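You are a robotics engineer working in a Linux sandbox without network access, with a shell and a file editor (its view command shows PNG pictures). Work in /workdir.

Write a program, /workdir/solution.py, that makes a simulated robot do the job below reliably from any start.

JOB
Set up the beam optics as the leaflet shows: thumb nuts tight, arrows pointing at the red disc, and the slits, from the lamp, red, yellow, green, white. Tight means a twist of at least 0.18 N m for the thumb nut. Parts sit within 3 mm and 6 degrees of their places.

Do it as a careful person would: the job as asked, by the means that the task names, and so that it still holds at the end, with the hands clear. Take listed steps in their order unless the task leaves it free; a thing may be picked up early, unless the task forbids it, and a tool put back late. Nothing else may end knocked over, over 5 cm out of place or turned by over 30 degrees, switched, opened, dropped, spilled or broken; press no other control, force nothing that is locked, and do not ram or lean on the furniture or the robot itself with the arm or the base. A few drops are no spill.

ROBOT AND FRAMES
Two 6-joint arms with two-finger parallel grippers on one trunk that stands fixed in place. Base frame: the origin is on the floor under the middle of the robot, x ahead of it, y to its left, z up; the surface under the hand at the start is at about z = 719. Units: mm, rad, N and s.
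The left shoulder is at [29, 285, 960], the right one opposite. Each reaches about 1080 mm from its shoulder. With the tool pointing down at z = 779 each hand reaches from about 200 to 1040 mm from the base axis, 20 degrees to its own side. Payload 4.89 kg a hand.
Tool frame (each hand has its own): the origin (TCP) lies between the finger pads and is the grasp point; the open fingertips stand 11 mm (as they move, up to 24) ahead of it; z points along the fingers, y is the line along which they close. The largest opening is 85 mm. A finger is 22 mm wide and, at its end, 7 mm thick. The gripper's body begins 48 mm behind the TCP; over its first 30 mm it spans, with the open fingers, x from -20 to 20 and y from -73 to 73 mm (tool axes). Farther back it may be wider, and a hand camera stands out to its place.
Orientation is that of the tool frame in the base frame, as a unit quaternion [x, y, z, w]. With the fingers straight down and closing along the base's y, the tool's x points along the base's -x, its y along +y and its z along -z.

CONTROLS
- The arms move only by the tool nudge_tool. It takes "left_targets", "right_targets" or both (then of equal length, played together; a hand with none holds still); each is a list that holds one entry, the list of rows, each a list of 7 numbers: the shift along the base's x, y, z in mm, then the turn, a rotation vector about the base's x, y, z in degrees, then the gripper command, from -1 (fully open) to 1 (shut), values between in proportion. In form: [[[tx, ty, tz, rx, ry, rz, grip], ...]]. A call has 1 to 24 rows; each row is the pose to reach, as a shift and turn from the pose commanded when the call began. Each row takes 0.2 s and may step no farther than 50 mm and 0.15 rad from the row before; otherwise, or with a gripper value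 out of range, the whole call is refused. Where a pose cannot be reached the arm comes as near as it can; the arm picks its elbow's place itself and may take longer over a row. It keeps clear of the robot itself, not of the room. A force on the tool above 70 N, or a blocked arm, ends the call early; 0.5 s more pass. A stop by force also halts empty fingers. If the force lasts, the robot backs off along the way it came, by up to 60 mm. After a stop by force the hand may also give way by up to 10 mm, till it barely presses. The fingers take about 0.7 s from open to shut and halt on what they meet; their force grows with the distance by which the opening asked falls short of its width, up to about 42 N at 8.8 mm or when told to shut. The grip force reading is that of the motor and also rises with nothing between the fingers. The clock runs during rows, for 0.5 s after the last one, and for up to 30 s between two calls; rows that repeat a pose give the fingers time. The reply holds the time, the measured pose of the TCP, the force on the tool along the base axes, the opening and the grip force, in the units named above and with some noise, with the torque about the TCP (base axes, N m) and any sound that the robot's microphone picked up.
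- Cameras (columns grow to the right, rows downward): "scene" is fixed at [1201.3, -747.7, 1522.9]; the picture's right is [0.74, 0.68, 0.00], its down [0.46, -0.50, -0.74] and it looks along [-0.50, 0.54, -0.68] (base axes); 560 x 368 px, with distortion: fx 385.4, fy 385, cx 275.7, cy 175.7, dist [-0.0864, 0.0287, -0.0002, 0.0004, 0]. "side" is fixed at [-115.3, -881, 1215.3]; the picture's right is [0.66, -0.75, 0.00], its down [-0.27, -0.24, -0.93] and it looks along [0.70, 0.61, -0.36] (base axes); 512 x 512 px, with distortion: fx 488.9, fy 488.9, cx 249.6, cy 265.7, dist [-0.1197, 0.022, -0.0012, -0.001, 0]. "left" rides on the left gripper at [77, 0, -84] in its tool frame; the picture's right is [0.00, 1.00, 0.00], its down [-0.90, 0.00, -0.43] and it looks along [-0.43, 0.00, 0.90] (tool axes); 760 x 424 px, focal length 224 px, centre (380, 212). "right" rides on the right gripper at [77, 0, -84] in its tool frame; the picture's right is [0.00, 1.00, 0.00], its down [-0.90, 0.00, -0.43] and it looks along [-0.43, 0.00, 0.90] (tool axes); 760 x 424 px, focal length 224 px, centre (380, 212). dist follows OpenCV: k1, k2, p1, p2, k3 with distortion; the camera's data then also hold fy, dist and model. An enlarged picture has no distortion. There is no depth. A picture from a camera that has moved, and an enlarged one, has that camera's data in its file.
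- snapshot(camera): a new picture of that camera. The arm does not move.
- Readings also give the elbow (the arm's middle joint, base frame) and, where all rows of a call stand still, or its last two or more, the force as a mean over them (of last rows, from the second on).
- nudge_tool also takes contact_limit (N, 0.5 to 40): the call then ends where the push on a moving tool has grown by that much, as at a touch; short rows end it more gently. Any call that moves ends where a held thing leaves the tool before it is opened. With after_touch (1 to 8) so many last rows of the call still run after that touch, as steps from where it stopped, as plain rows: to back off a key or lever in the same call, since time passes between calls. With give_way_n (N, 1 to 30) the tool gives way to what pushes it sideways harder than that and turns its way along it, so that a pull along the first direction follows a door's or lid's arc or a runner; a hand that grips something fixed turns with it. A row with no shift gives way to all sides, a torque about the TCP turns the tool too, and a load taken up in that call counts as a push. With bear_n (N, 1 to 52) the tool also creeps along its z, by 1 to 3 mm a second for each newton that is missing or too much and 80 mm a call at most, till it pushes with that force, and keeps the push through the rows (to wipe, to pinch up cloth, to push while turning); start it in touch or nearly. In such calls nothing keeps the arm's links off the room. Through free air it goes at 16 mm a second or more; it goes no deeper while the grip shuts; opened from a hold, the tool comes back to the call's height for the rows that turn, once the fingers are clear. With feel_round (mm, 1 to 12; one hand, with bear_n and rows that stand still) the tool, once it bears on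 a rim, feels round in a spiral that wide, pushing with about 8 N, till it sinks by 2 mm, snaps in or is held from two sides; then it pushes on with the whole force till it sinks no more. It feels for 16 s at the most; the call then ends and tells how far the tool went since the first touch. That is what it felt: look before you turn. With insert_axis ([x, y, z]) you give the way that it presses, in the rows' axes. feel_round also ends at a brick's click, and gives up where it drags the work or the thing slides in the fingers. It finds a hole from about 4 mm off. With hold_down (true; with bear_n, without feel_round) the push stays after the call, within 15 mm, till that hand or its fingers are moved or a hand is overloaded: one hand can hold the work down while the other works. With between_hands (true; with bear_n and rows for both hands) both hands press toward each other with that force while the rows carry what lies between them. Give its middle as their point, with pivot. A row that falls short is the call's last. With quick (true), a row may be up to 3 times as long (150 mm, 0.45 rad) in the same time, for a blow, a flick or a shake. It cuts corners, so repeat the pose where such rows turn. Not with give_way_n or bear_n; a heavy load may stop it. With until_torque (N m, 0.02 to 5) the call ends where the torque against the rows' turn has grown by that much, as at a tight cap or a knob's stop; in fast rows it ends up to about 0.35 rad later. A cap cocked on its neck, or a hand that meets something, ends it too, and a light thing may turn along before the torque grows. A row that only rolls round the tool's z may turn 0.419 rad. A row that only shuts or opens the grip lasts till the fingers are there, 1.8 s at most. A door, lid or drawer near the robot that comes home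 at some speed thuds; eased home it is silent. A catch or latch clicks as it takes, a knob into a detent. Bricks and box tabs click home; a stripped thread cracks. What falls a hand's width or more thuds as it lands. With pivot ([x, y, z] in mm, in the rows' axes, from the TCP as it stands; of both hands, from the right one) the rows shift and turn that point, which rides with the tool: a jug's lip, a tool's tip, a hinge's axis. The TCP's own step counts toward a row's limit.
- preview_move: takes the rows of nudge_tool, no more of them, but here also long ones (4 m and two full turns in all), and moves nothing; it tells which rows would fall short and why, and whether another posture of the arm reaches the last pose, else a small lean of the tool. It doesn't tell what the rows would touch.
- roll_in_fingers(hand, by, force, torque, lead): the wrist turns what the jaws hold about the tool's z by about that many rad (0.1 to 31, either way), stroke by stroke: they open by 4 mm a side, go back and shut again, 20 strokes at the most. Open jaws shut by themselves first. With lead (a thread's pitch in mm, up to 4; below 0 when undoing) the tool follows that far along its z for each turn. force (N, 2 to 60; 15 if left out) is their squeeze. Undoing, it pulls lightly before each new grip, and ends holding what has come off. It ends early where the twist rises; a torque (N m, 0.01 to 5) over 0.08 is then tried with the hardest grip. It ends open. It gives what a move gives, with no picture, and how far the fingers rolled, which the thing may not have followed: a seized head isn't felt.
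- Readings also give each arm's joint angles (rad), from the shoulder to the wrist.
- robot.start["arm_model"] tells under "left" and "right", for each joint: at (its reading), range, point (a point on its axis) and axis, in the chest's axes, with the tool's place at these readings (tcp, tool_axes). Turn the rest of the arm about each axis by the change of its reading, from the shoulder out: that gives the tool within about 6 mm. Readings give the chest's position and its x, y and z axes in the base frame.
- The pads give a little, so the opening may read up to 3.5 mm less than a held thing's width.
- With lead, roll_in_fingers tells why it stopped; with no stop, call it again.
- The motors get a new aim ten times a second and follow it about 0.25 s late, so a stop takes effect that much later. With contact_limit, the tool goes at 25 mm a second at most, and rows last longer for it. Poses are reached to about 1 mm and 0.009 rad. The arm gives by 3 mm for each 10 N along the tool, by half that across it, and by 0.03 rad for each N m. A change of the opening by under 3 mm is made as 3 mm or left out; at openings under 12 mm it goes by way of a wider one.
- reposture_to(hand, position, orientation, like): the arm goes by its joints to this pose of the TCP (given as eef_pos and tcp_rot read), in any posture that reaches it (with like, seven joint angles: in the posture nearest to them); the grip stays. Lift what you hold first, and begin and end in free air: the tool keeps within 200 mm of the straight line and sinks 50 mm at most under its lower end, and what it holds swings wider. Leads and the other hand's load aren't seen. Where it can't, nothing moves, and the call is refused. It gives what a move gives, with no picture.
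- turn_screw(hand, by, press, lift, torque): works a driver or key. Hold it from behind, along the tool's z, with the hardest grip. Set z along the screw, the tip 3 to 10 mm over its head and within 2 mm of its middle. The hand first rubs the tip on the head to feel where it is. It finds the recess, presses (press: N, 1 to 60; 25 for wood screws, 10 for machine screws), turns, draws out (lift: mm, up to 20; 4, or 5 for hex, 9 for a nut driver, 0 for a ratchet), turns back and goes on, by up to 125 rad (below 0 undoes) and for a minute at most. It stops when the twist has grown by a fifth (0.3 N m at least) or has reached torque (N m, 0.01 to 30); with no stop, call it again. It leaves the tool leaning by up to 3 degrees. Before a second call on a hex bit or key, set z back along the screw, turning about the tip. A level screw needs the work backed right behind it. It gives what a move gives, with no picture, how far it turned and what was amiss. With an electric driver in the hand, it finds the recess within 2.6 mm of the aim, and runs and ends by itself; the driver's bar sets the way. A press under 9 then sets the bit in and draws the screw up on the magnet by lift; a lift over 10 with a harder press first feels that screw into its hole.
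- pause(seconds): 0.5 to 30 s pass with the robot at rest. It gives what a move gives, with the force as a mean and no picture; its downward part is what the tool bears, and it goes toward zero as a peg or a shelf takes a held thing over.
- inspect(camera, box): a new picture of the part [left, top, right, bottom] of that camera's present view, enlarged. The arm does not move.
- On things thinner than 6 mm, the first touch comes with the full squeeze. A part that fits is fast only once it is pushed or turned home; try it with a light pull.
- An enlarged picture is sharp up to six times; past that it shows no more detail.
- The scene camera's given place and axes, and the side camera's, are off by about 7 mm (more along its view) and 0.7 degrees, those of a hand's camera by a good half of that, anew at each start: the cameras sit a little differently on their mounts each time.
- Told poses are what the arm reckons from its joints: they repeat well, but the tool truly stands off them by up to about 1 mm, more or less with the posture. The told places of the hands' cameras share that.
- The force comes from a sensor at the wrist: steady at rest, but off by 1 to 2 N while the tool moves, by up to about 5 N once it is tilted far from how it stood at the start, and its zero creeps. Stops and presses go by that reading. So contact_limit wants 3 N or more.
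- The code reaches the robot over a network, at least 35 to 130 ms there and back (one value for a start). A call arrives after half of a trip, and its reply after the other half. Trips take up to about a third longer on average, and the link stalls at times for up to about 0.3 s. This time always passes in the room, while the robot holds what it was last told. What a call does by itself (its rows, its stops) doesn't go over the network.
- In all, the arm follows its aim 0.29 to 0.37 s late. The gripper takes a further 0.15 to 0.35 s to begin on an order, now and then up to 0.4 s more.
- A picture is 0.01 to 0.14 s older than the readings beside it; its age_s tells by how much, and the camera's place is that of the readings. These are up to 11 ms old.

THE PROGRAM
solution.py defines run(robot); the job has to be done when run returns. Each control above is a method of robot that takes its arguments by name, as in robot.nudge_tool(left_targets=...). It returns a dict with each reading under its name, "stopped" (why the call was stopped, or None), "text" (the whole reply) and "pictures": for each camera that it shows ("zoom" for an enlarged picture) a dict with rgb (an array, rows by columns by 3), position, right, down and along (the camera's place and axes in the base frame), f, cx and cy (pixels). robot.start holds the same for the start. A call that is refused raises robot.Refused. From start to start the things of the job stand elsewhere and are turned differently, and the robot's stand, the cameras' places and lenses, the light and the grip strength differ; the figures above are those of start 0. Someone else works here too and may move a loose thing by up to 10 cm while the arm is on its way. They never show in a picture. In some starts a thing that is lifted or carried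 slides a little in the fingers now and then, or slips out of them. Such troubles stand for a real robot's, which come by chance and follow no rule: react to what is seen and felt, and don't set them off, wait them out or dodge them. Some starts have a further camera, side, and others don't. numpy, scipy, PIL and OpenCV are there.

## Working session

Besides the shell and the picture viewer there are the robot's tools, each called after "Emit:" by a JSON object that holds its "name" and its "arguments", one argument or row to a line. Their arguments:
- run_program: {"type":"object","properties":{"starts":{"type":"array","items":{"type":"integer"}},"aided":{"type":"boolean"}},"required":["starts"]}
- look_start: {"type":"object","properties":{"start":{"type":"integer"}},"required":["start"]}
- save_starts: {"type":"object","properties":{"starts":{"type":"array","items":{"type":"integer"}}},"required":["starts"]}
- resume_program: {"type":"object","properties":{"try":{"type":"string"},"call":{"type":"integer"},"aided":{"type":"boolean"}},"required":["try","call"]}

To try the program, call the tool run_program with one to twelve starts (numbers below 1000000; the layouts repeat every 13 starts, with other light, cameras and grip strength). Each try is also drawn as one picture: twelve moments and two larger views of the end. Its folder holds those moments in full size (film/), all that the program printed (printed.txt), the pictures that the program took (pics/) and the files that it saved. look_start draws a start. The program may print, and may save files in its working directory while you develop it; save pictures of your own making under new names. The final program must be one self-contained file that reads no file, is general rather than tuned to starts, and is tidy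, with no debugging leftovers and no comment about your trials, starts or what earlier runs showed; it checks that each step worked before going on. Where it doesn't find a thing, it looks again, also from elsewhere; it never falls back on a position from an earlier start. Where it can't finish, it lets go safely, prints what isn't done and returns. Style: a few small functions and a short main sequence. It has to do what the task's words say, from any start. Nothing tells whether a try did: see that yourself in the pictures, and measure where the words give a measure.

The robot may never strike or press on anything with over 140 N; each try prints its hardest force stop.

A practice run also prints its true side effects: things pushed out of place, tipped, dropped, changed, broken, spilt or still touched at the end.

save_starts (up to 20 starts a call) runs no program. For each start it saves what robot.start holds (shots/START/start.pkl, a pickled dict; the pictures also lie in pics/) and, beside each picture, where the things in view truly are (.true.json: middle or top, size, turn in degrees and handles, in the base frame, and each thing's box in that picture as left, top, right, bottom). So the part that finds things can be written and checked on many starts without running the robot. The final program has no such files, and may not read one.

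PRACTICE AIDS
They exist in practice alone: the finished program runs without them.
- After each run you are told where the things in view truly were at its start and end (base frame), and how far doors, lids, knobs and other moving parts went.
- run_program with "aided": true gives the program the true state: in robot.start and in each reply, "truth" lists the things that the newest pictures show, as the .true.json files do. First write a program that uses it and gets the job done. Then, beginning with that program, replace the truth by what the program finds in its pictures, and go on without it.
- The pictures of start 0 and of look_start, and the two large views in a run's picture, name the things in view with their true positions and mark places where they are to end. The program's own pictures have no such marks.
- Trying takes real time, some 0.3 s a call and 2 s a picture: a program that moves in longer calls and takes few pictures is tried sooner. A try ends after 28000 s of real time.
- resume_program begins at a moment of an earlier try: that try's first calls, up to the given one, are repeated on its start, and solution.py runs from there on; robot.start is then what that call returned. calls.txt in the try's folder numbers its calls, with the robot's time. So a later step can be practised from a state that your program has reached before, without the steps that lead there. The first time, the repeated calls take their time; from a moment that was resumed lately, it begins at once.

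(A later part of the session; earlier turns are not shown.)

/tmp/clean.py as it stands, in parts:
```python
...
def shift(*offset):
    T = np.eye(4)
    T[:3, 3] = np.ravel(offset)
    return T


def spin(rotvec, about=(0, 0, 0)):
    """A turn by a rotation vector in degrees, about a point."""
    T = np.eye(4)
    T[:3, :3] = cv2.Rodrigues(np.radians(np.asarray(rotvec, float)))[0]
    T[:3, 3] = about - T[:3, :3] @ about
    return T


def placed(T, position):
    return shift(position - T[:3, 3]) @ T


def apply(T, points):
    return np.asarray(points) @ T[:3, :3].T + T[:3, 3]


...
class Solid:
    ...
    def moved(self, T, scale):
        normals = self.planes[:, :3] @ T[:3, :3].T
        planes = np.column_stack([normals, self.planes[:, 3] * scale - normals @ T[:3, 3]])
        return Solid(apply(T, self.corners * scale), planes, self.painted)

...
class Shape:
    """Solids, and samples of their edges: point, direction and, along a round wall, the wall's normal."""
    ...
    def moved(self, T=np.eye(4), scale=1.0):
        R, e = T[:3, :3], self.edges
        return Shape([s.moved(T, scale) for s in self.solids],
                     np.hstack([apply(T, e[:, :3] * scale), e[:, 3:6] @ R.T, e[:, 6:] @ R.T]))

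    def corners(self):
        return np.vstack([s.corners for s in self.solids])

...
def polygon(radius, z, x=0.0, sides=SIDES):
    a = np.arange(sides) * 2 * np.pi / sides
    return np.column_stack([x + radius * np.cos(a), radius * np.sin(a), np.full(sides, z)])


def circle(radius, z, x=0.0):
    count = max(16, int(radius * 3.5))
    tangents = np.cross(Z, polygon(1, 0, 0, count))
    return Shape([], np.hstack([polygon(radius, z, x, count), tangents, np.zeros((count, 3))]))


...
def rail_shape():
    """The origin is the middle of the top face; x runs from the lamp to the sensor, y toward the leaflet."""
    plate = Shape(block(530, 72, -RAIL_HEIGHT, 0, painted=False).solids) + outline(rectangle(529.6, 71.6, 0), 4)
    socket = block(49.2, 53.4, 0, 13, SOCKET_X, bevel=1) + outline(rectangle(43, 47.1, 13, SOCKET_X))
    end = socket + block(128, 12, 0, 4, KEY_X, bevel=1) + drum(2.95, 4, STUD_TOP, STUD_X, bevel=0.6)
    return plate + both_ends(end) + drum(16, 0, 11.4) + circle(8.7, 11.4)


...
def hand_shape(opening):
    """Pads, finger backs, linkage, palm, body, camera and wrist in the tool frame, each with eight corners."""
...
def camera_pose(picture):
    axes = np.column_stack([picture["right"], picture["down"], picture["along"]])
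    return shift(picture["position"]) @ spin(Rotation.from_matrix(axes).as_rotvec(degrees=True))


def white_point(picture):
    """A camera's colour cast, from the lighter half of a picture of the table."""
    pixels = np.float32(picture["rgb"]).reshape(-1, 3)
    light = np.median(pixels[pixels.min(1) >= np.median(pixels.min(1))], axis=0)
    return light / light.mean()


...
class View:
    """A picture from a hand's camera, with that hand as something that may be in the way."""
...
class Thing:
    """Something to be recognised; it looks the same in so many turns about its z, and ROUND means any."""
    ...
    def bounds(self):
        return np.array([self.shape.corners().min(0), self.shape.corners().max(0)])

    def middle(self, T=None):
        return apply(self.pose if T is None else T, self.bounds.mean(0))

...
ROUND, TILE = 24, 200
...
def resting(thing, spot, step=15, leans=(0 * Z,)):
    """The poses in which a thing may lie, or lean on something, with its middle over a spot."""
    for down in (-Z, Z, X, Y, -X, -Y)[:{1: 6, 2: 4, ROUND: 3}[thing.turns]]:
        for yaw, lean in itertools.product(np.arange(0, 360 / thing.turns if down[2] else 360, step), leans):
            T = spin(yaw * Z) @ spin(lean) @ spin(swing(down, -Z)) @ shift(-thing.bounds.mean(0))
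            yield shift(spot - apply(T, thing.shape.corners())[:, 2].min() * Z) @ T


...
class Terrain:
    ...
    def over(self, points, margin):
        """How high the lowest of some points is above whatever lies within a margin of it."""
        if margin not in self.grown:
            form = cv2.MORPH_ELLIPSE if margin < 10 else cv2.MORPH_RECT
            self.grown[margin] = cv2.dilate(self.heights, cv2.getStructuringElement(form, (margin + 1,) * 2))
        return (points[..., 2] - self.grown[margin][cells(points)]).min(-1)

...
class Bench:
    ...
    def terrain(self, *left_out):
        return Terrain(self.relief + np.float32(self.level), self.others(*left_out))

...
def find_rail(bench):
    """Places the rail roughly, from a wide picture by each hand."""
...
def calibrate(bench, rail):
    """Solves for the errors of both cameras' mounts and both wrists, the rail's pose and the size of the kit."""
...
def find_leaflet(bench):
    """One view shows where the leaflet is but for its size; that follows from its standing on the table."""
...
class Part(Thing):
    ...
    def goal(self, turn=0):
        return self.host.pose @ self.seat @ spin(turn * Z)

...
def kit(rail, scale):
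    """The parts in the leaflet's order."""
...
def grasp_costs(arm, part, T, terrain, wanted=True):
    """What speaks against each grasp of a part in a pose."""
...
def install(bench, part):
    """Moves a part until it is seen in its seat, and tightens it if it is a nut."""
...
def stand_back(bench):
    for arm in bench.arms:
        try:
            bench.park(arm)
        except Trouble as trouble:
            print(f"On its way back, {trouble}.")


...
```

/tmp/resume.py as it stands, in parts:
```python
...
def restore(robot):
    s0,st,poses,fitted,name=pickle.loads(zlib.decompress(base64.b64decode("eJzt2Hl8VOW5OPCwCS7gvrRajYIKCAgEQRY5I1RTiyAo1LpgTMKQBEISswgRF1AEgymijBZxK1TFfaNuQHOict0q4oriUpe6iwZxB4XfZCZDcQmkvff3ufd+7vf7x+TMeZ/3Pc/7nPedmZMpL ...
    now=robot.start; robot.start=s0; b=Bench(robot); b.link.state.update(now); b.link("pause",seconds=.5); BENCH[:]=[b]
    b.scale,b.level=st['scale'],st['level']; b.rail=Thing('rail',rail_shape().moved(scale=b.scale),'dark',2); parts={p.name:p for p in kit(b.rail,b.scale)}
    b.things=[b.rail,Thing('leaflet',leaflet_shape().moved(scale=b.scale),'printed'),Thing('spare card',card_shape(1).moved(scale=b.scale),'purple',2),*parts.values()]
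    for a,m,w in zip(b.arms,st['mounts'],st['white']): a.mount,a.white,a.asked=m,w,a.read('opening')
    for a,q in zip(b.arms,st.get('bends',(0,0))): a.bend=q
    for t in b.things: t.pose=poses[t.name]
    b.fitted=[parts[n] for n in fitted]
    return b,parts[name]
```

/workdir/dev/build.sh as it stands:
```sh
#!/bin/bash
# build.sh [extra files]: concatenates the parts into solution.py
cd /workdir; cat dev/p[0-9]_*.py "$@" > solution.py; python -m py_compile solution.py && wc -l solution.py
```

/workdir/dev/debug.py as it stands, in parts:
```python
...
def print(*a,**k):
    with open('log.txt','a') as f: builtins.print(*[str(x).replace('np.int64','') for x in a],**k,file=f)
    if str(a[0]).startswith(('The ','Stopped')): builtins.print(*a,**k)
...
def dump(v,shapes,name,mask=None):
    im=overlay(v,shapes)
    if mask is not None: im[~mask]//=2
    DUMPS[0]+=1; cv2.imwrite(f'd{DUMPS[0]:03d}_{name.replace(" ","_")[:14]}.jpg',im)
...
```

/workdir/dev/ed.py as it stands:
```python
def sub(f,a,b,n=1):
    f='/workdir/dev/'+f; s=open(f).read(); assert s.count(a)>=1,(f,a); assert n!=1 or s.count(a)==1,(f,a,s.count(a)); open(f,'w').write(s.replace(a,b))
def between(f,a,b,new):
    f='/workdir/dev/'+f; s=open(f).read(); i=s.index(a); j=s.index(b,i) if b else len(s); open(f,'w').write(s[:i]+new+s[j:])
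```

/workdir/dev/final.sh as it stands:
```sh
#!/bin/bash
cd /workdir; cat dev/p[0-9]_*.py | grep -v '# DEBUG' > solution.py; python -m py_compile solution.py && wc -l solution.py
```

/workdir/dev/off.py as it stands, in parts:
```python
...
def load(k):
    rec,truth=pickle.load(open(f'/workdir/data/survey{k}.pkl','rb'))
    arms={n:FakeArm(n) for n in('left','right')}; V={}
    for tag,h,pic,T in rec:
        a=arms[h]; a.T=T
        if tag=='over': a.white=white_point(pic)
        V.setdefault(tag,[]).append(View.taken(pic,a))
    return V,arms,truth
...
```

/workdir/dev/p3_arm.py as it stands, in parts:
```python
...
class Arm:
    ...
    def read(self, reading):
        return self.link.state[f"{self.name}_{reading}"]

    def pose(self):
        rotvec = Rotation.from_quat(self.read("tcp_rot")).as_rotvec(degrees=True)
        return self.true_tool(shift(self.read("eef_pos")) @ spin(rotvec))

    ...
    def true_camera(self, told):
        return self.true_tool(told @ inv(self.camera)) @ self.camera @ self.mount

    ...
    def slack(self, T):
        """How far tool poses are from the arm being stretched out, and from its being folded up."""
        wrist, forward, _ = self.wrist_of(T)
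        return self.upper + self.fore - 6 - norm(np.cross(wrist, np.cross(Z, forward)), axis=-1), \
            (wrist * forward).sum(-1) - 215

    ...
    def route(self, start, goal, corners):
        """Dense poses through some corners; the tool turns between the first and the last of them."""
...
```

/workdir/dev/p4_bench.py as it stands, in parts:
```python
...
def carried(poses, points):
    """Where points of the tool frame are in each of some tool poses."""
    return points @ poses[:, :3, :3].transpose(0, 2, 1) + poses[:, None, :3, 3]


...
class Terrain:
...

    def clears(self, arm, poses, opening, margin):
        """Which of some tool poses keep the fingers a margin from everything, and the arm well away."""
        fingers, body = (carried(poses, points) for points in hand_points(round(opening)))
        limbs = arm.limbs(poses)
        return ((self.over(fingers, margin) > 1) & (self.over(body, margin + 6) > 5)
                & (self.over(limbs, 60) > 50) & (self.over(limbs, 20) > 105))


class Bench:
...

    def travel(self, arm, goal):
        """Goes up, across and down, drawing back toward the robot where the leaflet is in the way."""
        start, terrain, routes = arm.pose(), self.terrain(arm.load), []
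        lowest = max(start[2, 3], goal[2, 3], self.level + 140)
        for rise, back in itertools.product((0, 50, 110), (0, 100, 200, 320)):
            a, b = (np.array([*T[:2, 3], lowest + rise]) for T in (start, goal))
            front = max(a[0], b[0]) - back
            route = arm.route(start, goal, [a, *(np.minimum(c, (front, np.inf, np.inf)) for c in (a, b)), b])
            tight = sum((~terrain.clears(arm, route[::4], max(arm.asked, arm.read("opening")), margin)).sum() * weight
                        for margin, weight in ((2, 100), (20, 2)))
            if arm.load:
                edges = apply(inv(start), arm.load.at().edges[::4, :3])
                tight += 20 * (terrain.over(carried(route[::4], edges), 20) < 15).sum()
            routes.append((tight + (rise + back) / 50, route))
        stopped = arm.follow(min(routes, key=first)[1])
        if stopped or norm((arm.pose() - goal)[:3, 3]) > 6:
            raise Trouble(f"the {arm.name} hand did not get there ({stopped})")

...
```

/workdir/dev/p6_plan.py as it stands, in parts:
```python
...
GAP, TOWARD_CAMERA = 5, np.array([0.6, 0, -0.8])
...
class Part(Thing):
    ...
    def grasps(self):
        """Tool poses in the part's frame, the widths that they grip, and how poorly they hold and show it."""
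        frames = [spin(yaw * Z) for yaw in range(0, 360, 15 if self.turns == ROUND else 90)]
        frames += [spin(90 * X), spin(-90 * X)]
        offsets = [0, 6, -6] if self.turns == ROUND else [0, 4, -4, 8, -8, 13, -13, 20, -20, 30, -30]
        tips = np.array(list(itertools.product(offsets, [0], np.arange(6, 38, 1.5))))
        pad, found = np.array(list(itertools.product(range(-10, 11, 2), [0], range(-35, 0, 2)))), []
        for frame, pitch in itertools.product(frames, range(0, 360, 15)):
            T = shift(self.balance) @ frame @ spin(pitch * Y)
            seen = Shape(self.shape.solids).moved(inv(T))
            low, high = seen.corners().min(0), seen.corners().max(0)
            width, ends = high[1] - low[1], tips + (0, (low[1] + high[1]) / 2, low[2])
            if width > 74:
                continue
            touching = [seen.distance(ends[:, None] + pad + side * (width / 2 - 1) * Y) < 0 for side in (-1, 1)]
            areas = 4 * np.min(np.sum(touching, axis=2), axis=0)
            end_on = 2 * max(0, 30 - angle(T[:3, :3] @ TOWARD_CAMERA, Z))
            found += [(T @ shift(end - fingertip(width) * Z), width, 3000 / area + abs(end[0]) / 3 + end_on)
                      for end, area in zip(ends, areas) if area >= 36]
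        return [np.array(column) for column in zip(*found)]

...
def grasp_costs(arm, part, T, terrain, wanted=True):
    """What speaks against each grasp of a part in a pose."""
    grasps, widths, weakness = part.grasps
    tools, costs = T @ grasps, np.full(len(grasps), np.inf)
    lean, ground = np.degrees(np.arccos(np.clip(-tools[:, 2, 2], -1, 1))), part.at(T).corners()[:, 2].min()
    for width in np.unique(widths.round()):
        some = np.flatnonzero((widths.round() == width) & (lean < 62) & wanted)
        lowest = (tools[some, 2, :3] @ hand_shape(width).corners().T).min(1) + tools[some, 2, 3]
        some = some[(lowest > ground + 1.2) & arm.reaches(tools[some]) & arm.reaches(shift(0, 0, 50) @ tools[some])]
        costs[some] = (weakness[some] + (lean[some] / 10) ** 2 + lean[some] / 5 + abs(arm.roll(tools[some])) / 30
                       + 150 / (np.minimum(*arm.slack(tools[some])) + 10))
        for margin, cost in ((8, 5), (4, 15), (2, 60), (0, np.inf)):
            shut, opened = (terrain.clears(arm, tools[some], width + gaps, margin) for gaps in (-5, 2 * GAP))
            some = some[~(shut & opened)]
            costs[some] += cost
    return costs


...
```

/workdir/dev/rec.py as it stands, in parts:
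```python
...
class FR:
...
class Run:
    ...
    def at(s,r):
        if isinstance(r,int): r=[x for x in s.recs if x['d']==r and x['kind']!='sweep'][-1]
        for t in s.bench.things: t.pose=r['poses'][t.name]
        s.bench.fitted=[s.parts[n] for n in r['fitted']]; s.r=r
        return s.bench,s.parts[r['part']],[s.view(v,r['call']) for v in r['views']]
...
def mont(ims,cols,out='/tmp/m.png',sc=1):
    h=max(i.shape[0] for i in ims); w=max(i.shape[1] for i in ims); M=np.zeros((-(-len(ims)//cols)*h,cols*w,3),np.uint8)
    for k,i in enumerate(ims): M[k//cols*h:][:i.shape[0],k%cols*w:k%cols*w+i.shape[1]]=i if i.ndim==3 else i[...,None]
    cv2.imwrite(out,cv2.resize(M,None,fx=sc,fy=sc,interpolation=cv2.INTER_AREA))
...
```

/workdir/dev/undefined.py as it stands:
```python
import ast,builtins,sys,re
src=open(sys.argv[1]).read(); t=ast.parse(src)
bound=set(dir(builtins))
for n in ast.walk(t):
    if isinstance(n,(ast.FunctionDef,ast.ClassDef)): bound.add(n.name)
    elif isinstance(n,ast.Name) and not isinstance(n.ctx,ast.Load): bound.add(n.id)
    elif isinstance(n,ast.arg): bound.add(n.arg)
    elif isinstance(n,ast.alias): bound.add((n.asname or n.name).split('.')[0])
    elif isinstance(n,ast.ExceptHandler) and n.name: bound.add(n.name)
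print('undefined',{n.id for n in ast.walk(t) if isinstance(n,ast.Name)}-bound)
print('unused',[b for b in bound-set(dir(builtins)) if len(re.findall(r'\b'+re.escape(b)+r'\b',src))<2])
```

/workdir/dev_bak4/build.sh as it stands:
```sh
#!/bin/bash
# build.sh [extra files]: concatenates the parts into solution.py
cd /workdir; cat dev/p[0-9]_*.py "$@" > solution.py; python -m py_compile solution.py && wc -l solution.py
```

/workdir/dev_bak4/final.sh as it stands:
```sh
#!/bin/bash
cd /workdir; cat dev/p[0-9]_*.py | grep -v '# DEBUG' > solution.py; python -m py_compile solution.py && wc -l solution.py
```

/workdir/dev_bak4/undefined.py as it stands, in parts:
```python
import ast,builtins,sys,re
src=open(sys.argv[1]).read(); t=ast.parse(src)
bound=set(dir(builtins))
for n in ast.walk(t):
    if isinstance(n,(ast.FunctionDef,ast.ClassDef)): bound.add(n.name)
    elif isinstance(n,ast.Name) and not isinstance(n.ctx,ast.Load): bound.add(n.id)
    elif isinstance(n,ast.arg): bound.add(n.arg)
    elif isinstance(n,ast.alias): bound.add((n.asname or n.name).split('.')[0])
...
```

```bash
cd /workdir; cat > dev/t_gap.py <<'E'
exec(open('/workdir/dev/rec.py').read())
rng=np.random.default_rng(0); res={}; t0=time.time(); cases=[]
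for tag in ['021_start78','021_start79','029_start106','021_start81','021_start82','029_start109','029_start110','027_start98','027_start99','029_start100','029_start101','029_start102','029_start103']:
    R=Run(tag); b=R.bench; parts=list(R.parts.values()); out=''
    for k in (2,4,7,10,12,13):
        for t in b.things: t.pose=R.st['poses'][t.name]
        for q in parts[k+1:]: q.pose=None
        p=parts[k]; ter=b.terrain(p); foot=apply(inv(b.rail.pose),b.things[1].pose[:3,3])
        for i in range(4):
            spot=apply(b.rail.pose,(rng.uniform(-200,200),(37+foot[1])/2+rng.uniform(-5,5),0)); spot[2]=b.level
            Ts=[T for T in resting(p,spot,15,polygon(rng.uniform(0,25),0,sides=6)) ]
            Ts=[Ts[j] for j in rng.choice(len(Ts),12)]
            Ts=[shift(0,0,-ter.over(p.at(T).edges[:,:3],0))@T for T in Ts]
            p.pose=min(Ts,key=lambda T:apply(T,p.balance)[2])
            if p.turns==ROUND: p.pose = min((p.pose @ spin(turn * Z) for turn in range(0, 360, 5)), key=lambda T: T[2, 0])
            c=min(grasp_costs(a,p,p.pose,ter).min() for a in b.arms); res.setdefault(p.name,[]).append(np.isfinite(c)); out+='+' if np.isfinite(c) else '.'
            cases.append((tag,k,p.pose,np.isfinite(c)))
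        out+=' '
    print(tag,b.rail.pose[:2,3].round(),foot.round(),out,flush=True)
print({k[:9]:round(np.mean(v),2) for k,v in res.items()},round(time.time()-t0))
pickle.dump(cases,open('/tmp/gap.pkl','wb'))
E
python dev/t_gap.py
```

```text
021_start78 [ 798. -130.] [-81.  57. -16.] ++.+ ++++ +..+ ++++ ++++ +++. 
021_start79 [870. 178.] [-40.  74. -18.] +.++ ++++ +.++ ++++ ++++ .... 
029_start106 [ 741. -127.] [-11.  77. -19.] ++++ ++++ .++. ++++ ++++ ++++ 
021_start81 [ 861. -111.] [-13.  80. -17.] +++. ++++ .+.+ ++++ ++.+ ++++ 
021_start82 [ 779. -146.] [  5.  59. -19.] ++++ ++++ ++++ ++++ .+.+ ++++ 
029_start109 [907.  79.] [ 26.  65. -18.] +.++ ++++ +++. ++++ ++++ +... 
029_start110 [911. 139.] [ -3.  62. -17.] +.++ ++++ .+++ ++++ .++. ..+. 
027_start98 [839.  64.] [ -9.  65. -17.] ..+. ++++ .+++ ++++ ++++ ++++ 
027_start99 [ 897. -108.] [-11.  77. -20.] .++. ++.+ ...+ ++++ ++++ +++. 
029_start100 [865. 134.] [ 25.  55. -17.] +++. ++++ ...+ ++++ .++. ..++ 
029_start101 [886. 103.] [ -8.  94. -19.] ++++ ++++ ++++ ++++ ++++ ++++ 
029_start102 [887.  39.] [ -7.  76. -20.] .++. ++++ ++.+ ++++ ++++ .+.. 
029_start103 [875. 104.] [ 21.  69. -20.] ++++ ++++ +.++ ++++ ++.+ ++.+ 
{'thumb nut': np.float64(0.75), 'collimato': np.float64(0.98), 'yellow sl': np.float64(0.65), 'lamp': np.float64(1.0), 'sample ta': np.float64(0.85), 'red disc': np.float64(0.65)} 309
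```

```bash
cd /workdir; cat > dev/t_gap2.py <<'E'
exec(open('/workdir/dev/rec.py').read())
import inspect
mode=sys.argv[1]
src4=open('/workdir/dev/p4_bench.py').read(); src6=''.join(l for l in open('/workdir/dev/p6_plan.py') if 'DEBUG' not in l)
if 'm' in mode: src4=src4.replace('self.over(body, margin + 6) > 5','self.over(body, min(3 * margin + 2, margin + 6)) > min(1+2*margin,5)')
if 'p' in mode: src6=src6.replace('itertools.product(frames, range(0, 360, 15))','itertools.product(frames, np.arange(0, 360, 7.5))')
if 'g' in mode: src6=src6.replace('for gaps in (-5, 2 * GAP)','for gaps in (-1, 4)')
exec(src4); exec(src6)
cases=[c for c in pickle.load(open('/tmp/gap.pkl','rb')) if not c[3]]; res={}; last=None
for tag,k,T,_ in cases:
    if tag!=last: R=Run(tag); b=R.bench; parts=list(R.parts.values()); last=tag
    for t in b.things: t.pose=R.st['poses'][t.name]
    for q in parts[k+1:]: q.pose=None
    p=parts[k]; ter=b.terrain(p); p.pose=T
    res.setdefault(p.name[:9],[]).append(np.isfinite(min(grasp_costs(a,p,p.pose,ter).min() for a in b.arms)))
print(mode,{k:f'{sum(v)}/{len(v)}' for k,v in res.items()})
E
(python dev/t_gap2.py m; python dev/t_gap2.py g) & (python dev/t_gap2.py p) ; wait
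```

```text
m {'thumb nut': '3/13', 'yellow sl': '6/18', 'red disc': '10/18', 'sample ta': '4/8', 'collimato': '0/1'}
p {'thumb nut': '2/13', 'yellow sl': '2/18', 'red disc': '4/18', 'sample ta': '0/8', 'collimato': '0/1'}
g {'thumb nut': '3/13', 'yellow sl': '1/18', 'red disc': '1/18', 'sample ta': '0/8', 'collimato': '0/1'}
```

```bash
cd /workdir; python - <<'E'
exec(open('dev/ed.py').read())
sub('p4_bench.py','''    def clears(self, arm, poses, opening, margin):
        """Which of some tool poses keep the fingers a margin from everything, and the arm well away."""''',
'''    def clears(self, arm, poses, opening, margin, more=5):
        """Which tool poses keep the fingers a margin from everything, the hand some more, and the arm well away."""''')
sub('p4_bench.py','self.over(body, margin + 6) > 5','self.over(body, margin + more + 1) > more')
sub('p6_plan.py','''        for margin, cost in ((8, 5), (4, 15), (2, 60), (0, np.inf)):
            shut, opened = (terrain.clears(arm, tools[some], width + gaps, margin) for gaps in (-5, 2 * GAP))''',
'''        for *margins, cost in ((8, 5, 5), (4, 5, 15), (2, 5, 60), (0, 5, 300), (0, 1, np.inf)):
            shut, opened = (terrain.clears(arm, tools[some], width + gaps, *margins) for gaps in (-5, 2 * GAP))''')
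sub('p4_bench.py','''    def travel(self, arm, goal):
        """Goes up, across and down, drawing back toward the robot where the leaflet is in the way."""''',
'''    def over_rail(self, route):
        """How far a route runs over the rail or behind it."""
        way = apply(inv(self.rail.pose), route[:, :3, 3])[:, :2]
        return norm(np.diff(way, axis=0), axis=1) @ ((abs(way[1:, 0]) < 330) & (way[1:, 1] > -110))

    def travel(self, arm, goal):
        """Goes up, across and down, drawing back from the leaflet and, with a load, from what is on the rail."""''')
sub('p4_bench.py','(0, 100, 200, 320)','(0, 120, 220, 350)')
sub('p4_bench.py','''                tight += 20 * (terrain.over(carried(route[::4], edges), 20) < 15).sum()
''','''                tight += 20 * (terrain.over(carried(route[::4], edges), 20) < 15).sum() + self.over_rail(route) / 6
''')
E
cat > /tmp/s3.py <<'E'
exec(open('/workdir/dev/rec.py').read())
ims=[]
for tag in ['029_start102','029_start109','029_start106','027_start98','027_start99','029_start110']:
    R=Run(tag); im=np.full((450,800,3),255,np.uint8); px=lambda P:np.int32(np.column_stack([400-P[:,1]/2,620-P[:,0]/2]))
    for r0,r1 in zip(R.recs,R.recs[1:]):
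        if r0['kind']=='examine' and r1['kind']=='align':
            b=R.bench
            for t in b.things: t.pose=r1['poses'][t.name]
            p=R.parts[r1['part']]; goal=r1['tool']; grasp=inv(p.pose)@goal
            p.pose=shift(0,0,25)@r0['poses'][p.name]; start=p.pose@grasp
            if p.turns>1 and start[2,2]>-.4: start=placed(goal,p.middle()+20*Z); p.pose=start@inv(grasp)
            arm=max(b.arms,key=lambda a:min(a.slack(start)[0],a.slack(goal)[0])); arm.load=p; arm.asked=30
            arm.pose=lambda:start; got=[]
            arm.follow=lambda route:got.append(route)
            try: b.travel(arm,goal)
            except Trouble: pass
            cv2.polylines(im,[px(got[0][:,:3,3])],False,(200,0,0) if arm.name=='left' else (0,0,200),1,cv2.LINE_AA); cv2.circle(im,tuple(px(start[None,:3,3])[0].tolist()),3,0,-1)
    for t in b.things[:2]: cv2.polylines(im,[cv2.convexHull(px(t.at().corners()))],True,(0,120,0),1)
    ims.append(im)
mont(ims,2,sc=.75)
E
python /tmp/s3.py; python /tmp/s2.py | sed -n '2p;$p'
```

```text
 [-221.  226.  255.]
704.964491373574
```

View /tmp/m.png

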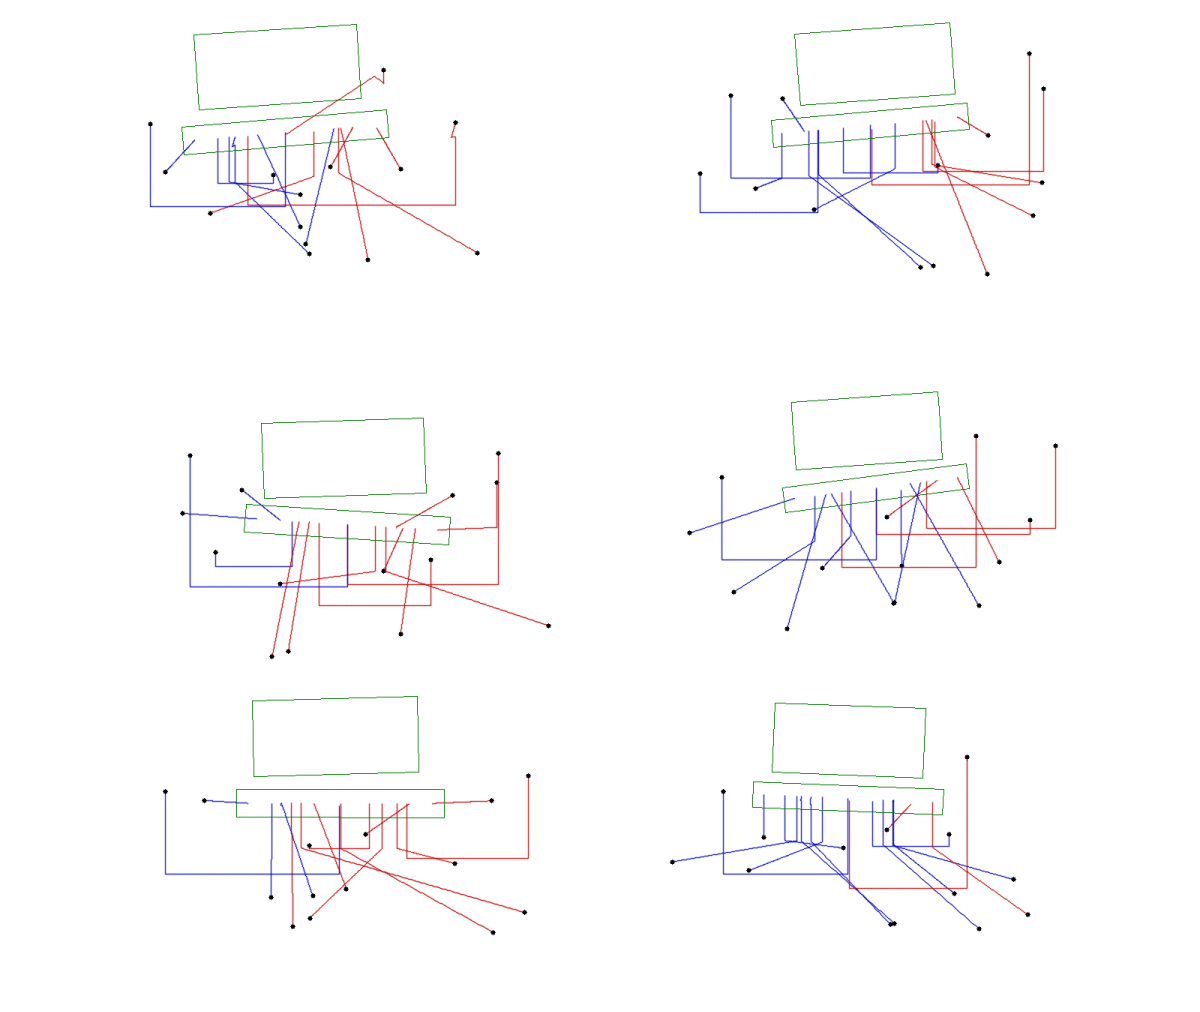

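```bash
cd /workdir; python - <<'E'
exec(open('dev/ed.py').read())
sub('p4_bench.py','''        """How far a route runs over the rail or behind it."""
        way = apply(inv(self.rail.pose), route[:, :3, 3])[:, :2]
        return norm(np.diff(way, axis=0), axis=1) @ ((abs(way[1:, 0]) < 330) & (way[1:, 1] > -110))
''','''        """How far a route runs over the rail and round it; the nook between rail and leaflet counts threefold."""
        way = apply(inv(self.rail.pose), route[:, :3, 3])[:, :2]
        near, nook = ((abs(way[1:, 0]) < x) & (way[1:, 1] > y) for x, y in ((330, -110), (240, 20)))
        return norm(np.diff(way, axis=0), axis=1) @ (near + 2 * nook)
''')
E
cat > /tmp/x1.py <<'E'
def _run(robot):
    b=Bench(robot); BENCH[:]=[b]; b.link("pause",seconds=.5)
    for a in b.arms: a.asked=a.read('opening')
    b.scale=1.033
    rail=Thing("rail", rail_shape().moved(scale=b.scale), "dark", 2, shift(888,38,742)@spin(-85.2*Z))
    b.rail=calibrate(b,rail); print(b.rail.pose,b.scale,[a.mount[:3,3] for a in b.arms])
    parts=kit(b.rail,b.scale); b.things=[b.rail,find_leaflet(b),*parts]
    for p in parts[:-1]: p.pose=p.goal(); b.fitted.append(p)
    p=parts[-1]; p.pose=shift(934,242,729.5)@spin(-10*Y)@spin(180*X)@shift(-p.bounds.mean(0))
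    install(b,p); stand_back(b)
E
cat > /tmp/x0.py <<E
import base64,zlib
_B=Bench
def Bench(robot):
    s0=pickle.loads(zlib.decompress(base64.b64decode("$(python - <<'F'
import pickle,base64,zlib,numpy as np,cv2
s0=pickle.load(open('/workdir/shots/11/start.pkl','rb'))
import glob
pics={}
for k in('left','right'):
    v=s0['pictures'][k]; f=sorted(glob.glob(f'/workdir/runs/030_start2000/pics/*_{k}.png'))[0]
    px=np.float32(cv2.imread(f)[:,:,::-1]).reshape(-1,3); light=np.median(px[px.min(1)>=np.median(px.min(1))],axis=0)
    pics[k]={**v,'rgb':np.zeros_like(v['rgb'])+np.uint8(light)}
s0={**s0,'pictures':pics}; s0.pop('truth',None)
print(base64.b64encode(zlib.compress(pickle.dumps(s0))).decode())
F
)")))
    now=robot.start; robot.start=s0; b=_B(robot); b.link.state.update(now); return b
E
dev/build.sh dev/debug.py /tmp/x0.py /tmp/x1.py; sed -n '800,830p' runs/030_start2000/calls.txt | tr '\n' ' '
```

```text
1629 solution.py
800 1902.5 s inspect 801 1906.2 s nudge_tool 802 1906.3 s inspect 803 1912.2 s nudge_tool 804 1913.7 s nudge_tool 805 1913.8 s inspect 806 1915.9 s nudge_tool 807 1916.0 s inspect 808 1922.7 s nudge_tool 809 1922.8 s inspect 810 1926.0 s nudge_tool 811 1926.2 s inspect 812 1928.8 s nudge_tool 813 1928.9 s inspect 814 1935.1 s nudge_tool 815 1935.2 s inspect 816 1952.1 s nudge_tool 817 1952.2 s inspect 818 1955.5 s nudge_tool 819 1955.6 s inspect 820 1958.0 s nudge_tool 821 1958.2 s inspect 822 1964.4 s nudge_tool 823 1964.5 s inspect 824 1981.4 s nudge_tool 825 1981.5 s inspect 826 1985.3 s nudge_tool 827 1985.5 s inspect 828 1988.1 s nudge_tool 829 1988.2 s inspect 830 1994.4 s nudge_tool 
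```

Emit:
{"name": "resume_program", "arguments": {
  "try": "030_start2000",
  "call": 798
}}

```text
start 2000: the program crashed; ended at 2450 s after 168 calls; force stops 0; side effects: none; picture: runs/031_start2000/film.png
truly, at the start (base frame, mm): optics rail middle [888.0, 38.0, 744.0], turned -85.0 degrees; blue slit housing middle [717.0, 20.0, 744.0], turned 102.0 degrees; collimator block middle [775.0, 70.0, 745.0], turned -156.0 degrees; orange slit housing middle [555.0, -161.0, 744.0], turned 73.0 degrees; collimator block middle [795.0, -81.0, 745.0], turned -110.0 degrees; green slit card middle [572.0, -444.0, 726.0], turned -101.0 degrees; red slit card middle [529.0, -309.0, 726.0], turned 180.0 degrees; white slit card middle [1020.0, -352.0, 726.0], turned -102.0 degrees; yellow slit card middle [905.0, -395.0, 726.0], turned -65.0 degrees; setting lamp middle [782.0, 359.0, 752.0], turned 89.0 degrees; light sensor middle [785.0, -266.0, 758.0], turned 66.0 degrees; sample table middle [1048.0, -220.0, 733.0], turned -162.0 degrees; test disc middle [911.0, 398.0, 736.0], turned 4.0 degrees; thumb nut middle [677.0, 239.0, 741.0], turned 66.0 degrees; thumb nut middle [635.0, -2.0, 731.0], turned -106.0 degrees; parts board middle [717.0, -233.0, 725.0], turned -85.0 degrees
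truly, at the end (base frame, mm): optics rail middle [888.0, 38.0, 744.0], turned -85.0 degrees; blue slit housing middle [877.0, 165.0, 766.0], turned -85.0 degrees; collimator block middle [872.0, 219.0, 788.0], turned -85.0 degrees; orange slit housing middle [898.0, -88.0, 766.0], turned 95.0 degrees; collimator block middle [903.0, -142.0, 788.0], turned -85.0 degrees; green slit card middle [898.0, -86.0, 790.0], turned -85.0 degrees; red slit card middle [874.0, 190.0, 790.0], turned 95.0 degrees; white slit card middle [901.0, -112.0, 790.0], turned -86.0 degrees; yellow slit card middle [876.0, 163.0, 790.0], turned 95.0 degrees; setting lamp middle [867.0, 280.0, 775.0], turned -85.0 degrees; light sensor middle [908.0, -203.0, 775.0], turned 94.0 degrees; sample table middle [887.0, 38.0, 755.0], turned -145.0 degrees; test disc middle [934.0, 240.0, 726.0], turned -96.0 degrees; thumb nut middle [894.0, -35.0, 763.0], turned 68.0 degrees; thumb nut middle [881.0, 112.0, 763.0], turned -44.0 degrees; leaflet middle [1063.0, 57.0, 847.0], turned -87.0 degrees
The red disc: the fingers did not close on it.
The red disc: it was no longer there.
The red disc: it was no longer there.
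The red disc: it was no longer there.
The red disc: it was no longer there.
The red disc: it was no longer there.
The red disc: it was no longer there.
The red disc: it was no longer there.
The red disc: it was no longer there.
The red disc: it was no longer there.
Traceback (most recent call last):
  File "solution.py", line 1613, in run
    try: _run(robot)
         ~~~~^^^^^^^
  File "solution.py", line 1629, in _run
    install(b,p); stand_back(b)
    ~~~~~~~^^^^^
  File "solution.py", line 1555, in install
    raise Trouble(f"the {part.name} could not be fitted")
<run_path>.Trouble: the red disc could not be fitted
```

```bash
cd /workdir; cut -c1-170 runs/031_start2000/log.txt | head -32; d=runs/031_start2000; ls $d/*.jpg | head -5; python - <<'E'
import pickle
r,c=pickle.load(open('/workdir/runs/031_start2000/records.pkl','rb'))
print([ (i,x[0][0]) for i,x in enumerate(c[:75]) if x[0][0] in 'is'])
E
ls $d/pics/*zoom.png | sort -t/ -k4 -n | head -30 | xargs -n1 basename | tr '\n' ' '
```

```text
[[  0.08   1.     0.   881.47]
 [ -1.     0.08   0.    31.53]
 [  0.     0.     1.   743.62]
 [  0.     0.     0.     1.  ]] 1.0368200915588097 [array([-11.79,   6.73,   7.56]), array([ 0.04,  6.37, -1.22])]
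red disc 1970.8 11
  examine 0.74 d1 [932. 236. 731.] tilt 172
  direct inf
  take left STAGE cost 922 w 52 lean 8/0 like 0.47 [-2.  -4.2 -0. ]
  opening 42.5 for 51.6
The red disc: the fingers did not close on it.
  examine 0.61 d3 [930. 236. 731.] tilt 168
  sweep red disc ['0.51 d4 [934. 240. 728.] tilt 173', '0.51 d4 [934. 240. 728.] tilt 173', '0.43 d4 [933. 241. 728.] tilt 177', '0.51 d4 [934. 240. 728.] tilt 173', '0.4
  examine 0.66 d4 [932. 236. 730.] tilt 173
  direct inf
  take left STAGE cost 638 w 52 lean 7/0 like 0.16 [ 0.8 -2.6  0. ]
The red disc: it was no longer there.
  examine 0.73 d6 [932. 236. 730.] tilt 174
  direct inf
  take left STAGE cost 691 w 52 lean 6/0 like 0.32 [ 0.3 -2.1 -0. ]
The red disc: it was no longer there.
  examine 0.72 d8 [933. 235. 729.] tilt 175
  direct inf
  take left STAGE cost 987 w 52 lean 5/0 like 0.13 [ 1.4 -1.1  0. ]
The red disc: it was no longer there.
  examine 0.67 d10 [933. 234. 726.] tilt 177
  direct inf
  take left STAGE cost 704 w 52 lean 3/0 like 0.13 [ 0.6 -4.7 -0. ]
The red disc: it was no longer there.
  examine 0.70 d12 [932. 235. 729.] tilt 174
  direct inf
  take left STAGE cost 787 w 52 lean 6/0 like 0.11 [ 1.3 -1.4  0. ]
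The red disc: it was no longer there.
runs/031_start2000/d001_ex_red_disc.jpg
runs/031_start2000/d002_free.jpg
runs/031_start2000/d003_ex_red_disc.jpg
runs/031_start2000/d004_ex_red_disc.jpg
runs/031_start2000/d005_free.jpg
[(2, 'i'), (4, 'i'), (6, 'i'), (8, 'i'), (10, 'i'), (12, 'i'), (14, 'i'), (17, 'i'), (19, 'i'), (21, 'i'), (23, 'i'), (25, 'i'), (27, 'i'), (29, 'i'), (32, 's'), (34, 'i'), (36, 'i'), (38, 'i'), (40, 'i'), (42, 'i'), (49, 'i'), (51, 'i'), (53, 'i'), (55, 'i'), (57, 'i'), (59, 'i'), (61, 'i'), (63, 'i'), (65, 'i'), (67, 'i'), (69, 'i'), (73, 'i')]
861_zoom.png 864_zoom.png 866_zoom.png 868_zoom.png 870_zoom.png 872_zoom.png 874_zoom.png 876_zoom.png 879_zoom.png 881_zoom.png 883_zoom.png 885_zoom.png 887_zoom.png 889_zoom.png 891_zoom.png 897_zoom.png 899_zoom.png 901_zoom.png 903_zoom.png 905_zoom.png 912_zoom.png 914_zoom.png 916_zoom.png 918_zoom.png 920_zoom.png 922_zoom.png 925_zoom.png 927_zoom.png 929_zoom.png 931_zoom.png 
```

```bash
cd /workdir; cat dev/t_cal2.py
```

```text
exec(open('/workdir/dev/rec.py').read())
def replay(tag,show=False):
    R=Run(tag); b=R.bench; it=iter(R.pics); V=[]
    snaps=iter([(f[:-5],json.load(open(f))) for f in sorted(glob.glob(R.dir+'/pics/0[0-9][0-9]_[lr]*t.json')) if '/000_' not in f])
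    for a in b.arms:
        a.mount=np.eye(4); a.bend=0
        def picture(spot=None,radius=0,a=a):
            name,j=next(snaps if spot is None else it); pose=camera_pose(j)
            v=View(cv2.GaussianBlur(np.float32(cv2.imread(name+'.png')[:,:,::-1]/a.white),(0,0),.8),pose@a.mount,j['f'],np.array([j['cx'],j['cy']])-.5,Shape(hand_shape(85).solids[:7]).moved(pose@inv(a.camera)))
            if spot is not None: V.append((a,pose,v))
            return v
        a.picture=picture
    b.go=b.travel=lambda *a:None; b.level=TABLE_LEVEL
    t=time.time(); rough=find_rail(b); s0=b.scale; p0=rough.pose[:3,3].copy(); rail=calibrate(b,rough); sup=[]; ims=[]
    for a,pose,v in V:
        v.pose=pose@a.mount; P,N=v.matches(rail.at(),.7,Shape()); sup.append((N.any(1)&(abs(((P-v.eye)*N).sum(1))<.5)).mean()); ims.append(drawsup(v,rail.at(),Shape()))
    print(tag,s0,(p0-rail.pose[:3,3]).round(),round(b.scale,3),rail.pose[:3,3].round(1),np.array(sup),round(time.time()-t),flush=True)
    if show: mont(ims,3,sc=.75)
    return R,V,rail
if __name__=='__main__':
    for tag in sys.argv[1:]: replay(tag,len(sys.argv)==2)
```

```bash
cd /workdir; cat > dev/recal.py <<'E'
"""recal.py tag: rebuilds state.pkl of a clean run from its pictures"""
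exec(open('/workdir/dev/rec.py').read())
import os
tag=sys.argv[1]; d=f'/workdir/runs/{tag}'; FR.start=pickle.load(open(f"/workdir/shots/{int(tag.split('start')[1])%13}/start.pkl",'rb')); b=Bench(FR)
files=sorted(glob.glob(d+'/pics/*.json'),key=lambda f:int(f.split('/')[-1].split('_')[0])); print([os.path.basename(f) for f in files[:8]])
it=iter([f for f in files if '/000_' not in f and f.endswith(('zoom.json','left.json','right.json'))])
for a in b.arms:
    a.white=white_point({'rgb':cv2.imread([f for f in files if f.endswith(a.name+'.json')][0][:-5]+'.png')[:,:,::-1]})
    def picture(spot=None,radius=0,a=a):
        f=next(it); j=json.load(open(f)); pose=camera_pose(j)
        return View(cv2.GaussianBlur(np.float32(cv2.imread(f[:-5]+'.png')[:,:,::-1]/a.white),(0,0),.8),a.true_camera(pose),j['f'],np.array([j['cx'],j['cy']])-.5,Shape(hand_shape(85).solids[:7]).moved(pose@inv(a.camera)))
    a.picture=picture
b.go=b.travel=lambda *a:None
b.rail=calibrate(b,find_rail(b)); L=find_leaflet(b)
print(b.rail.pose[:3,3],b.scale,[a.mount[:3,3] for a in b.arms],[a.bend for a in b.arms],L.pose[:3,3])
pickle.dump(dict(strokes=[],scale=b.scale,level=b.level,rail=b.rail.pose,mounts=[a.mount for a in b.arms],bends=[a.bend for a in b.arms],white=[a.white for a in b.arms],poses={'rail':b.rail.pose,'leaflet':L.pose}),open('/tmp/state.pkl','wb'))
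E
python dev/recal.py 030_start2000 && python - <<'E'
import pickle,os,re
st=pickle.load(open('/tmp/state.pkl','rb')); s=open('/workdir/dev/mkresume.py').read()
s=re.sub(r"d=f'/workdir.*?\nr=.*?\n","st=pickle.load(open('/tmp/state.pkl','rb')); r=dict(poses=st['poses'],fitted=[],part='red disc')\n",s,flags=re.S,count=1).replace('poses[t.name]','poses.get(t.name)').rsplit('print(',1)[0]
import sys; sys.argv=['','030_start2000']; exec(s)
E
cat > /tmp/x1.py <<'E'
def _run(robot):
    b,p=restore(robot)
    for q in b.things[3:-1]: q.pose=q.goal(); b.fitted.append(q)
    p.pose=shift(934,242,729.5)@spin(-10*Y)@spin(180*X)@shift(-p.bounds.mean(0))
    try: install(b,p)
    except Trouble as t: print('Stopped',t)
    stand_back(b)
E
dev/build.sh dev/debug.py /tmp/resume.py /tmp/x1.py
```

```text
['000_left.json', '000_scene.json', '000_side.json', '000_right.json', '002_left.json', '004_right.json', '008_zoom.json', '011_zoom.json']
[888.25  38.99 740.78] 1.0332634697297511 [array([1.53, 4.98, 2.31]), array([ 3.76, -5.11, -9.09])] [np.float64(-0.028835034496159533), np.float64(1.8260567500665328e-05)] [967.44  47.93 722.56]
1633 solution.py
```

Emit:
{"name": "resume_program", "arguments": {
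  "try": "030_start2000",
  "call": 798
}}

```text
start 2000: the program ran to its end; ended at 2082 s after 70 calls; force stops 0; side effects: none; picture: runs/032_start2000/film.png
truly, at the start (base frame, mm): optics rail middle [888.0, 38.0, 744.0], turned -85.0 degrees; blue slit housing middle [717.0, 20.0, 744.0], turned 102.0 degrees; collimator block middle [775.0, 70.0, 745.0], turned -156.0 degrees; orange slit housing middle [555.0, -161.0, 744.0], turned 73.0 degrees; collimator block middle [795.0, -81.0, 745.0], turned -110.0 degrees; green slit card middle [572.0, -444.0, 726.0], turned -101.0 degrees; red slit card middle [529.0, -309.0, 726.0], turned 180.0 degrees; white slit card middle [1020.0, -352.0, 726.0], turned -102.0 degrees; yellow slit card middle [905.0, -395.0, 726.0], turned -65.0 degrees; setting lamp middle [782.0, 359.0, 752.0], turned 89.0 degrees; light sensor middle [785.0, -266.0, 758.0], turned 66.0 degrees; sample table middle [1048.0, -220.0, 733.0], turned -162.0 degrees; test disc middle [911.0, 398.0, 736.0], turned 4.0 degrees; thumb nut middle [677.0, 239.0, 741.0], turned 66.0 degrees; thumb nut middle [635.0, -2.0, 731.0], turned -106.0 degrees; parts board middle [717.0, -233.0, 725.0], turned -85.0 degrees
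truly, at the end (base frame, mm): optics rail middle [888.0, 38.0, 744.0], turned -85.0 degrees; blue slit housing middle [877.0, 165.0, 766.0], turned -85.0 degrees; collimator block middle [872.0, 219.0, 788.0], turned -85.0 degrees; orange slit housing middle [898.0, -88.0, 766.0], turned 95.0 degrees; collimator block middle [903.0, -142.0, 788.0], turned -85.0 degrees; green slit card middle [898.0, -86.0, 790.0], turned -85.0 degrees; red slit card middle [874.0, 190.0, 790.0], turned 95.0 degrees; white slit card middle [901.0, -112.0, 790.0], turned -86.0 degrees; yellow slit card middle [876.0, 163.0, 790.0], turned 95.0 degrees; setting lamp middle [867.0, 280.0, 775.0], turned -85.0 degrees; light sensor middle [908.0, -203.0, 775.0], turned 94.0 degrees; sample table middle [887.0, 39.0, 755.0], turned -145.0 degrees; test disc middle [887.0, 39.0, 770.0], turned 176.0 degrees; thumb nut middle [894.0, -35.0, 763.0], turned 68.0 degrees; thumb nut middle [881.0, 112.0, 763.0], turned -44.0 degrees
```

```bash
cd /workdir; cut -c1-170 runs/032_start2000/log.txt; dev/build.sh dev/debug.py; python dev/undefined.py solution.py; python /tmp/s3.py && echo ok
```

```text
red disc 1900.6 0
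  examine 0.88 d1 [934. 243. 730.] tilt 171
  direct inf
  take left STAGE cost 952 w 51 lean 6/15 like 0.78 [-0.1 -0.3  0. ]
  examine 0.94 d3 [576.   6. 725.] tilt 180
  direct inf
  take left STAGE cost 421 w 51 lean 60/33 like 0.86 [ 0.5 -0.2  0. ]
  examine 0.92 d5 [ 496. -126.  745.] tilt 90
  take right cost 171 w 51 lean 61/30 like 0.89 [-0.1  0.5  0. ]
  in hand 0.87 [-0.1  0.3  0.1] [ 0.1 -0.2 -0. ] host [183, 196, [-0.5, -0.2, 0.0], -0.0]
  in hand 0.86 [0.  0.  0.2] [ 0.  -0.1 -0. ] host [133, 150, [-0.1, 0.3, 0.0], 0.0]
  down [ 0.1 -0.1  1.7]
  examine 0.93 d8 [887.  39. 770.] tilt 0
  seated? [-0.2  0.5  0.7] 0.4 [357, 403, [-0.4, -0.4, 0.0], 0.0]
  real 174 cpu 35
1614 solution.py
undefined set()
unused ['__add__', '__call__']
ok
```

```bash
cd /workdir; rm -rf dev_bak5; cp -r dev dev_bak5; dev/final.sh; python dev/undefined.py solution.py; cp solution.py final_v2.py; diff final_v1.py final_v2.py | head -50
```

```text
1549 solution.py
undefined set()
unused ['run', '__call__', '__add__']
895,896c895,896
<     def clears(self, arm, poses, opening, margin):
<         """Which of some tool poses keep the fingers a margin from everything, and the arm well away."""
---
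>     def clears(self, arm, poses, opening, margin, more=5):
>         """Which tool poses keep the fingers a margin from everything, the hand some more, and the arm well away."""
899c899
<         return ((self.over(fingers, margin) > 1) & (self.over(body, margin + 6) > 5)
---
>         return ((self.over(fingers, margin) > 1) & (self.over(body, margin + more + 1) > more)
934a935,940
>     def over_rail(self, route):
>         """How far a route runs over the rail and round it; the nook between rail and leaflet counts threefold."""
>         way = apply(inv(self.rail.pose), route[:, :3, 3])[:, :2]
>         near, nook = ((abs(way[1:, 0]) < x) & (way[1:, 1] > y) for x, y in ((330, -110), (240, 20)))
>         return norm(np.diff(way, axis=0), axis=1) @ (near + 2 * nook)
> 
936c942
<         """Goes up, across and down, drawing back toward the robot where the leaflet is in the way."""
---
>         """Goes up, across and down, drawing back from the leaflet and, with a load, from what is on the rail."""
939c945
<         for rise, back in itertools.product((0, 50, 110), (0, 100, 200, 320)):
---
>         for rise, back in itertools.product((0, 50, 110), (0, 120, 220, 350)):
947c953
<                 tight += 20 * (terrain.over(carried(route[::4], edges), 20) < 15).sum()
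---
>                 tight += 20 * (terrain.over(carried(route[::4], edges), 20) < 15).sum() + self.over_rail(route) / 6
1252,1253c1258,1259
<         for margin, cost in ((8, 5), (4, 15), (2, 60), (0, np.inf)):
<             shut, opened = (terrain.clears(arm, tools[some], width + gaps, margin) for gaps in (-5, 2 * GAP))
---
>         for *margins, cost in ((8, 5, 5), (4, 5, 15), (2, 5, 60), (0, 5, 300), (0, 1, np.inf)):
>             shut, opened = (terrain.clears(arm, tools[some], width + gaps, *margins) for gaps in (-5, 2 * GAP))
```

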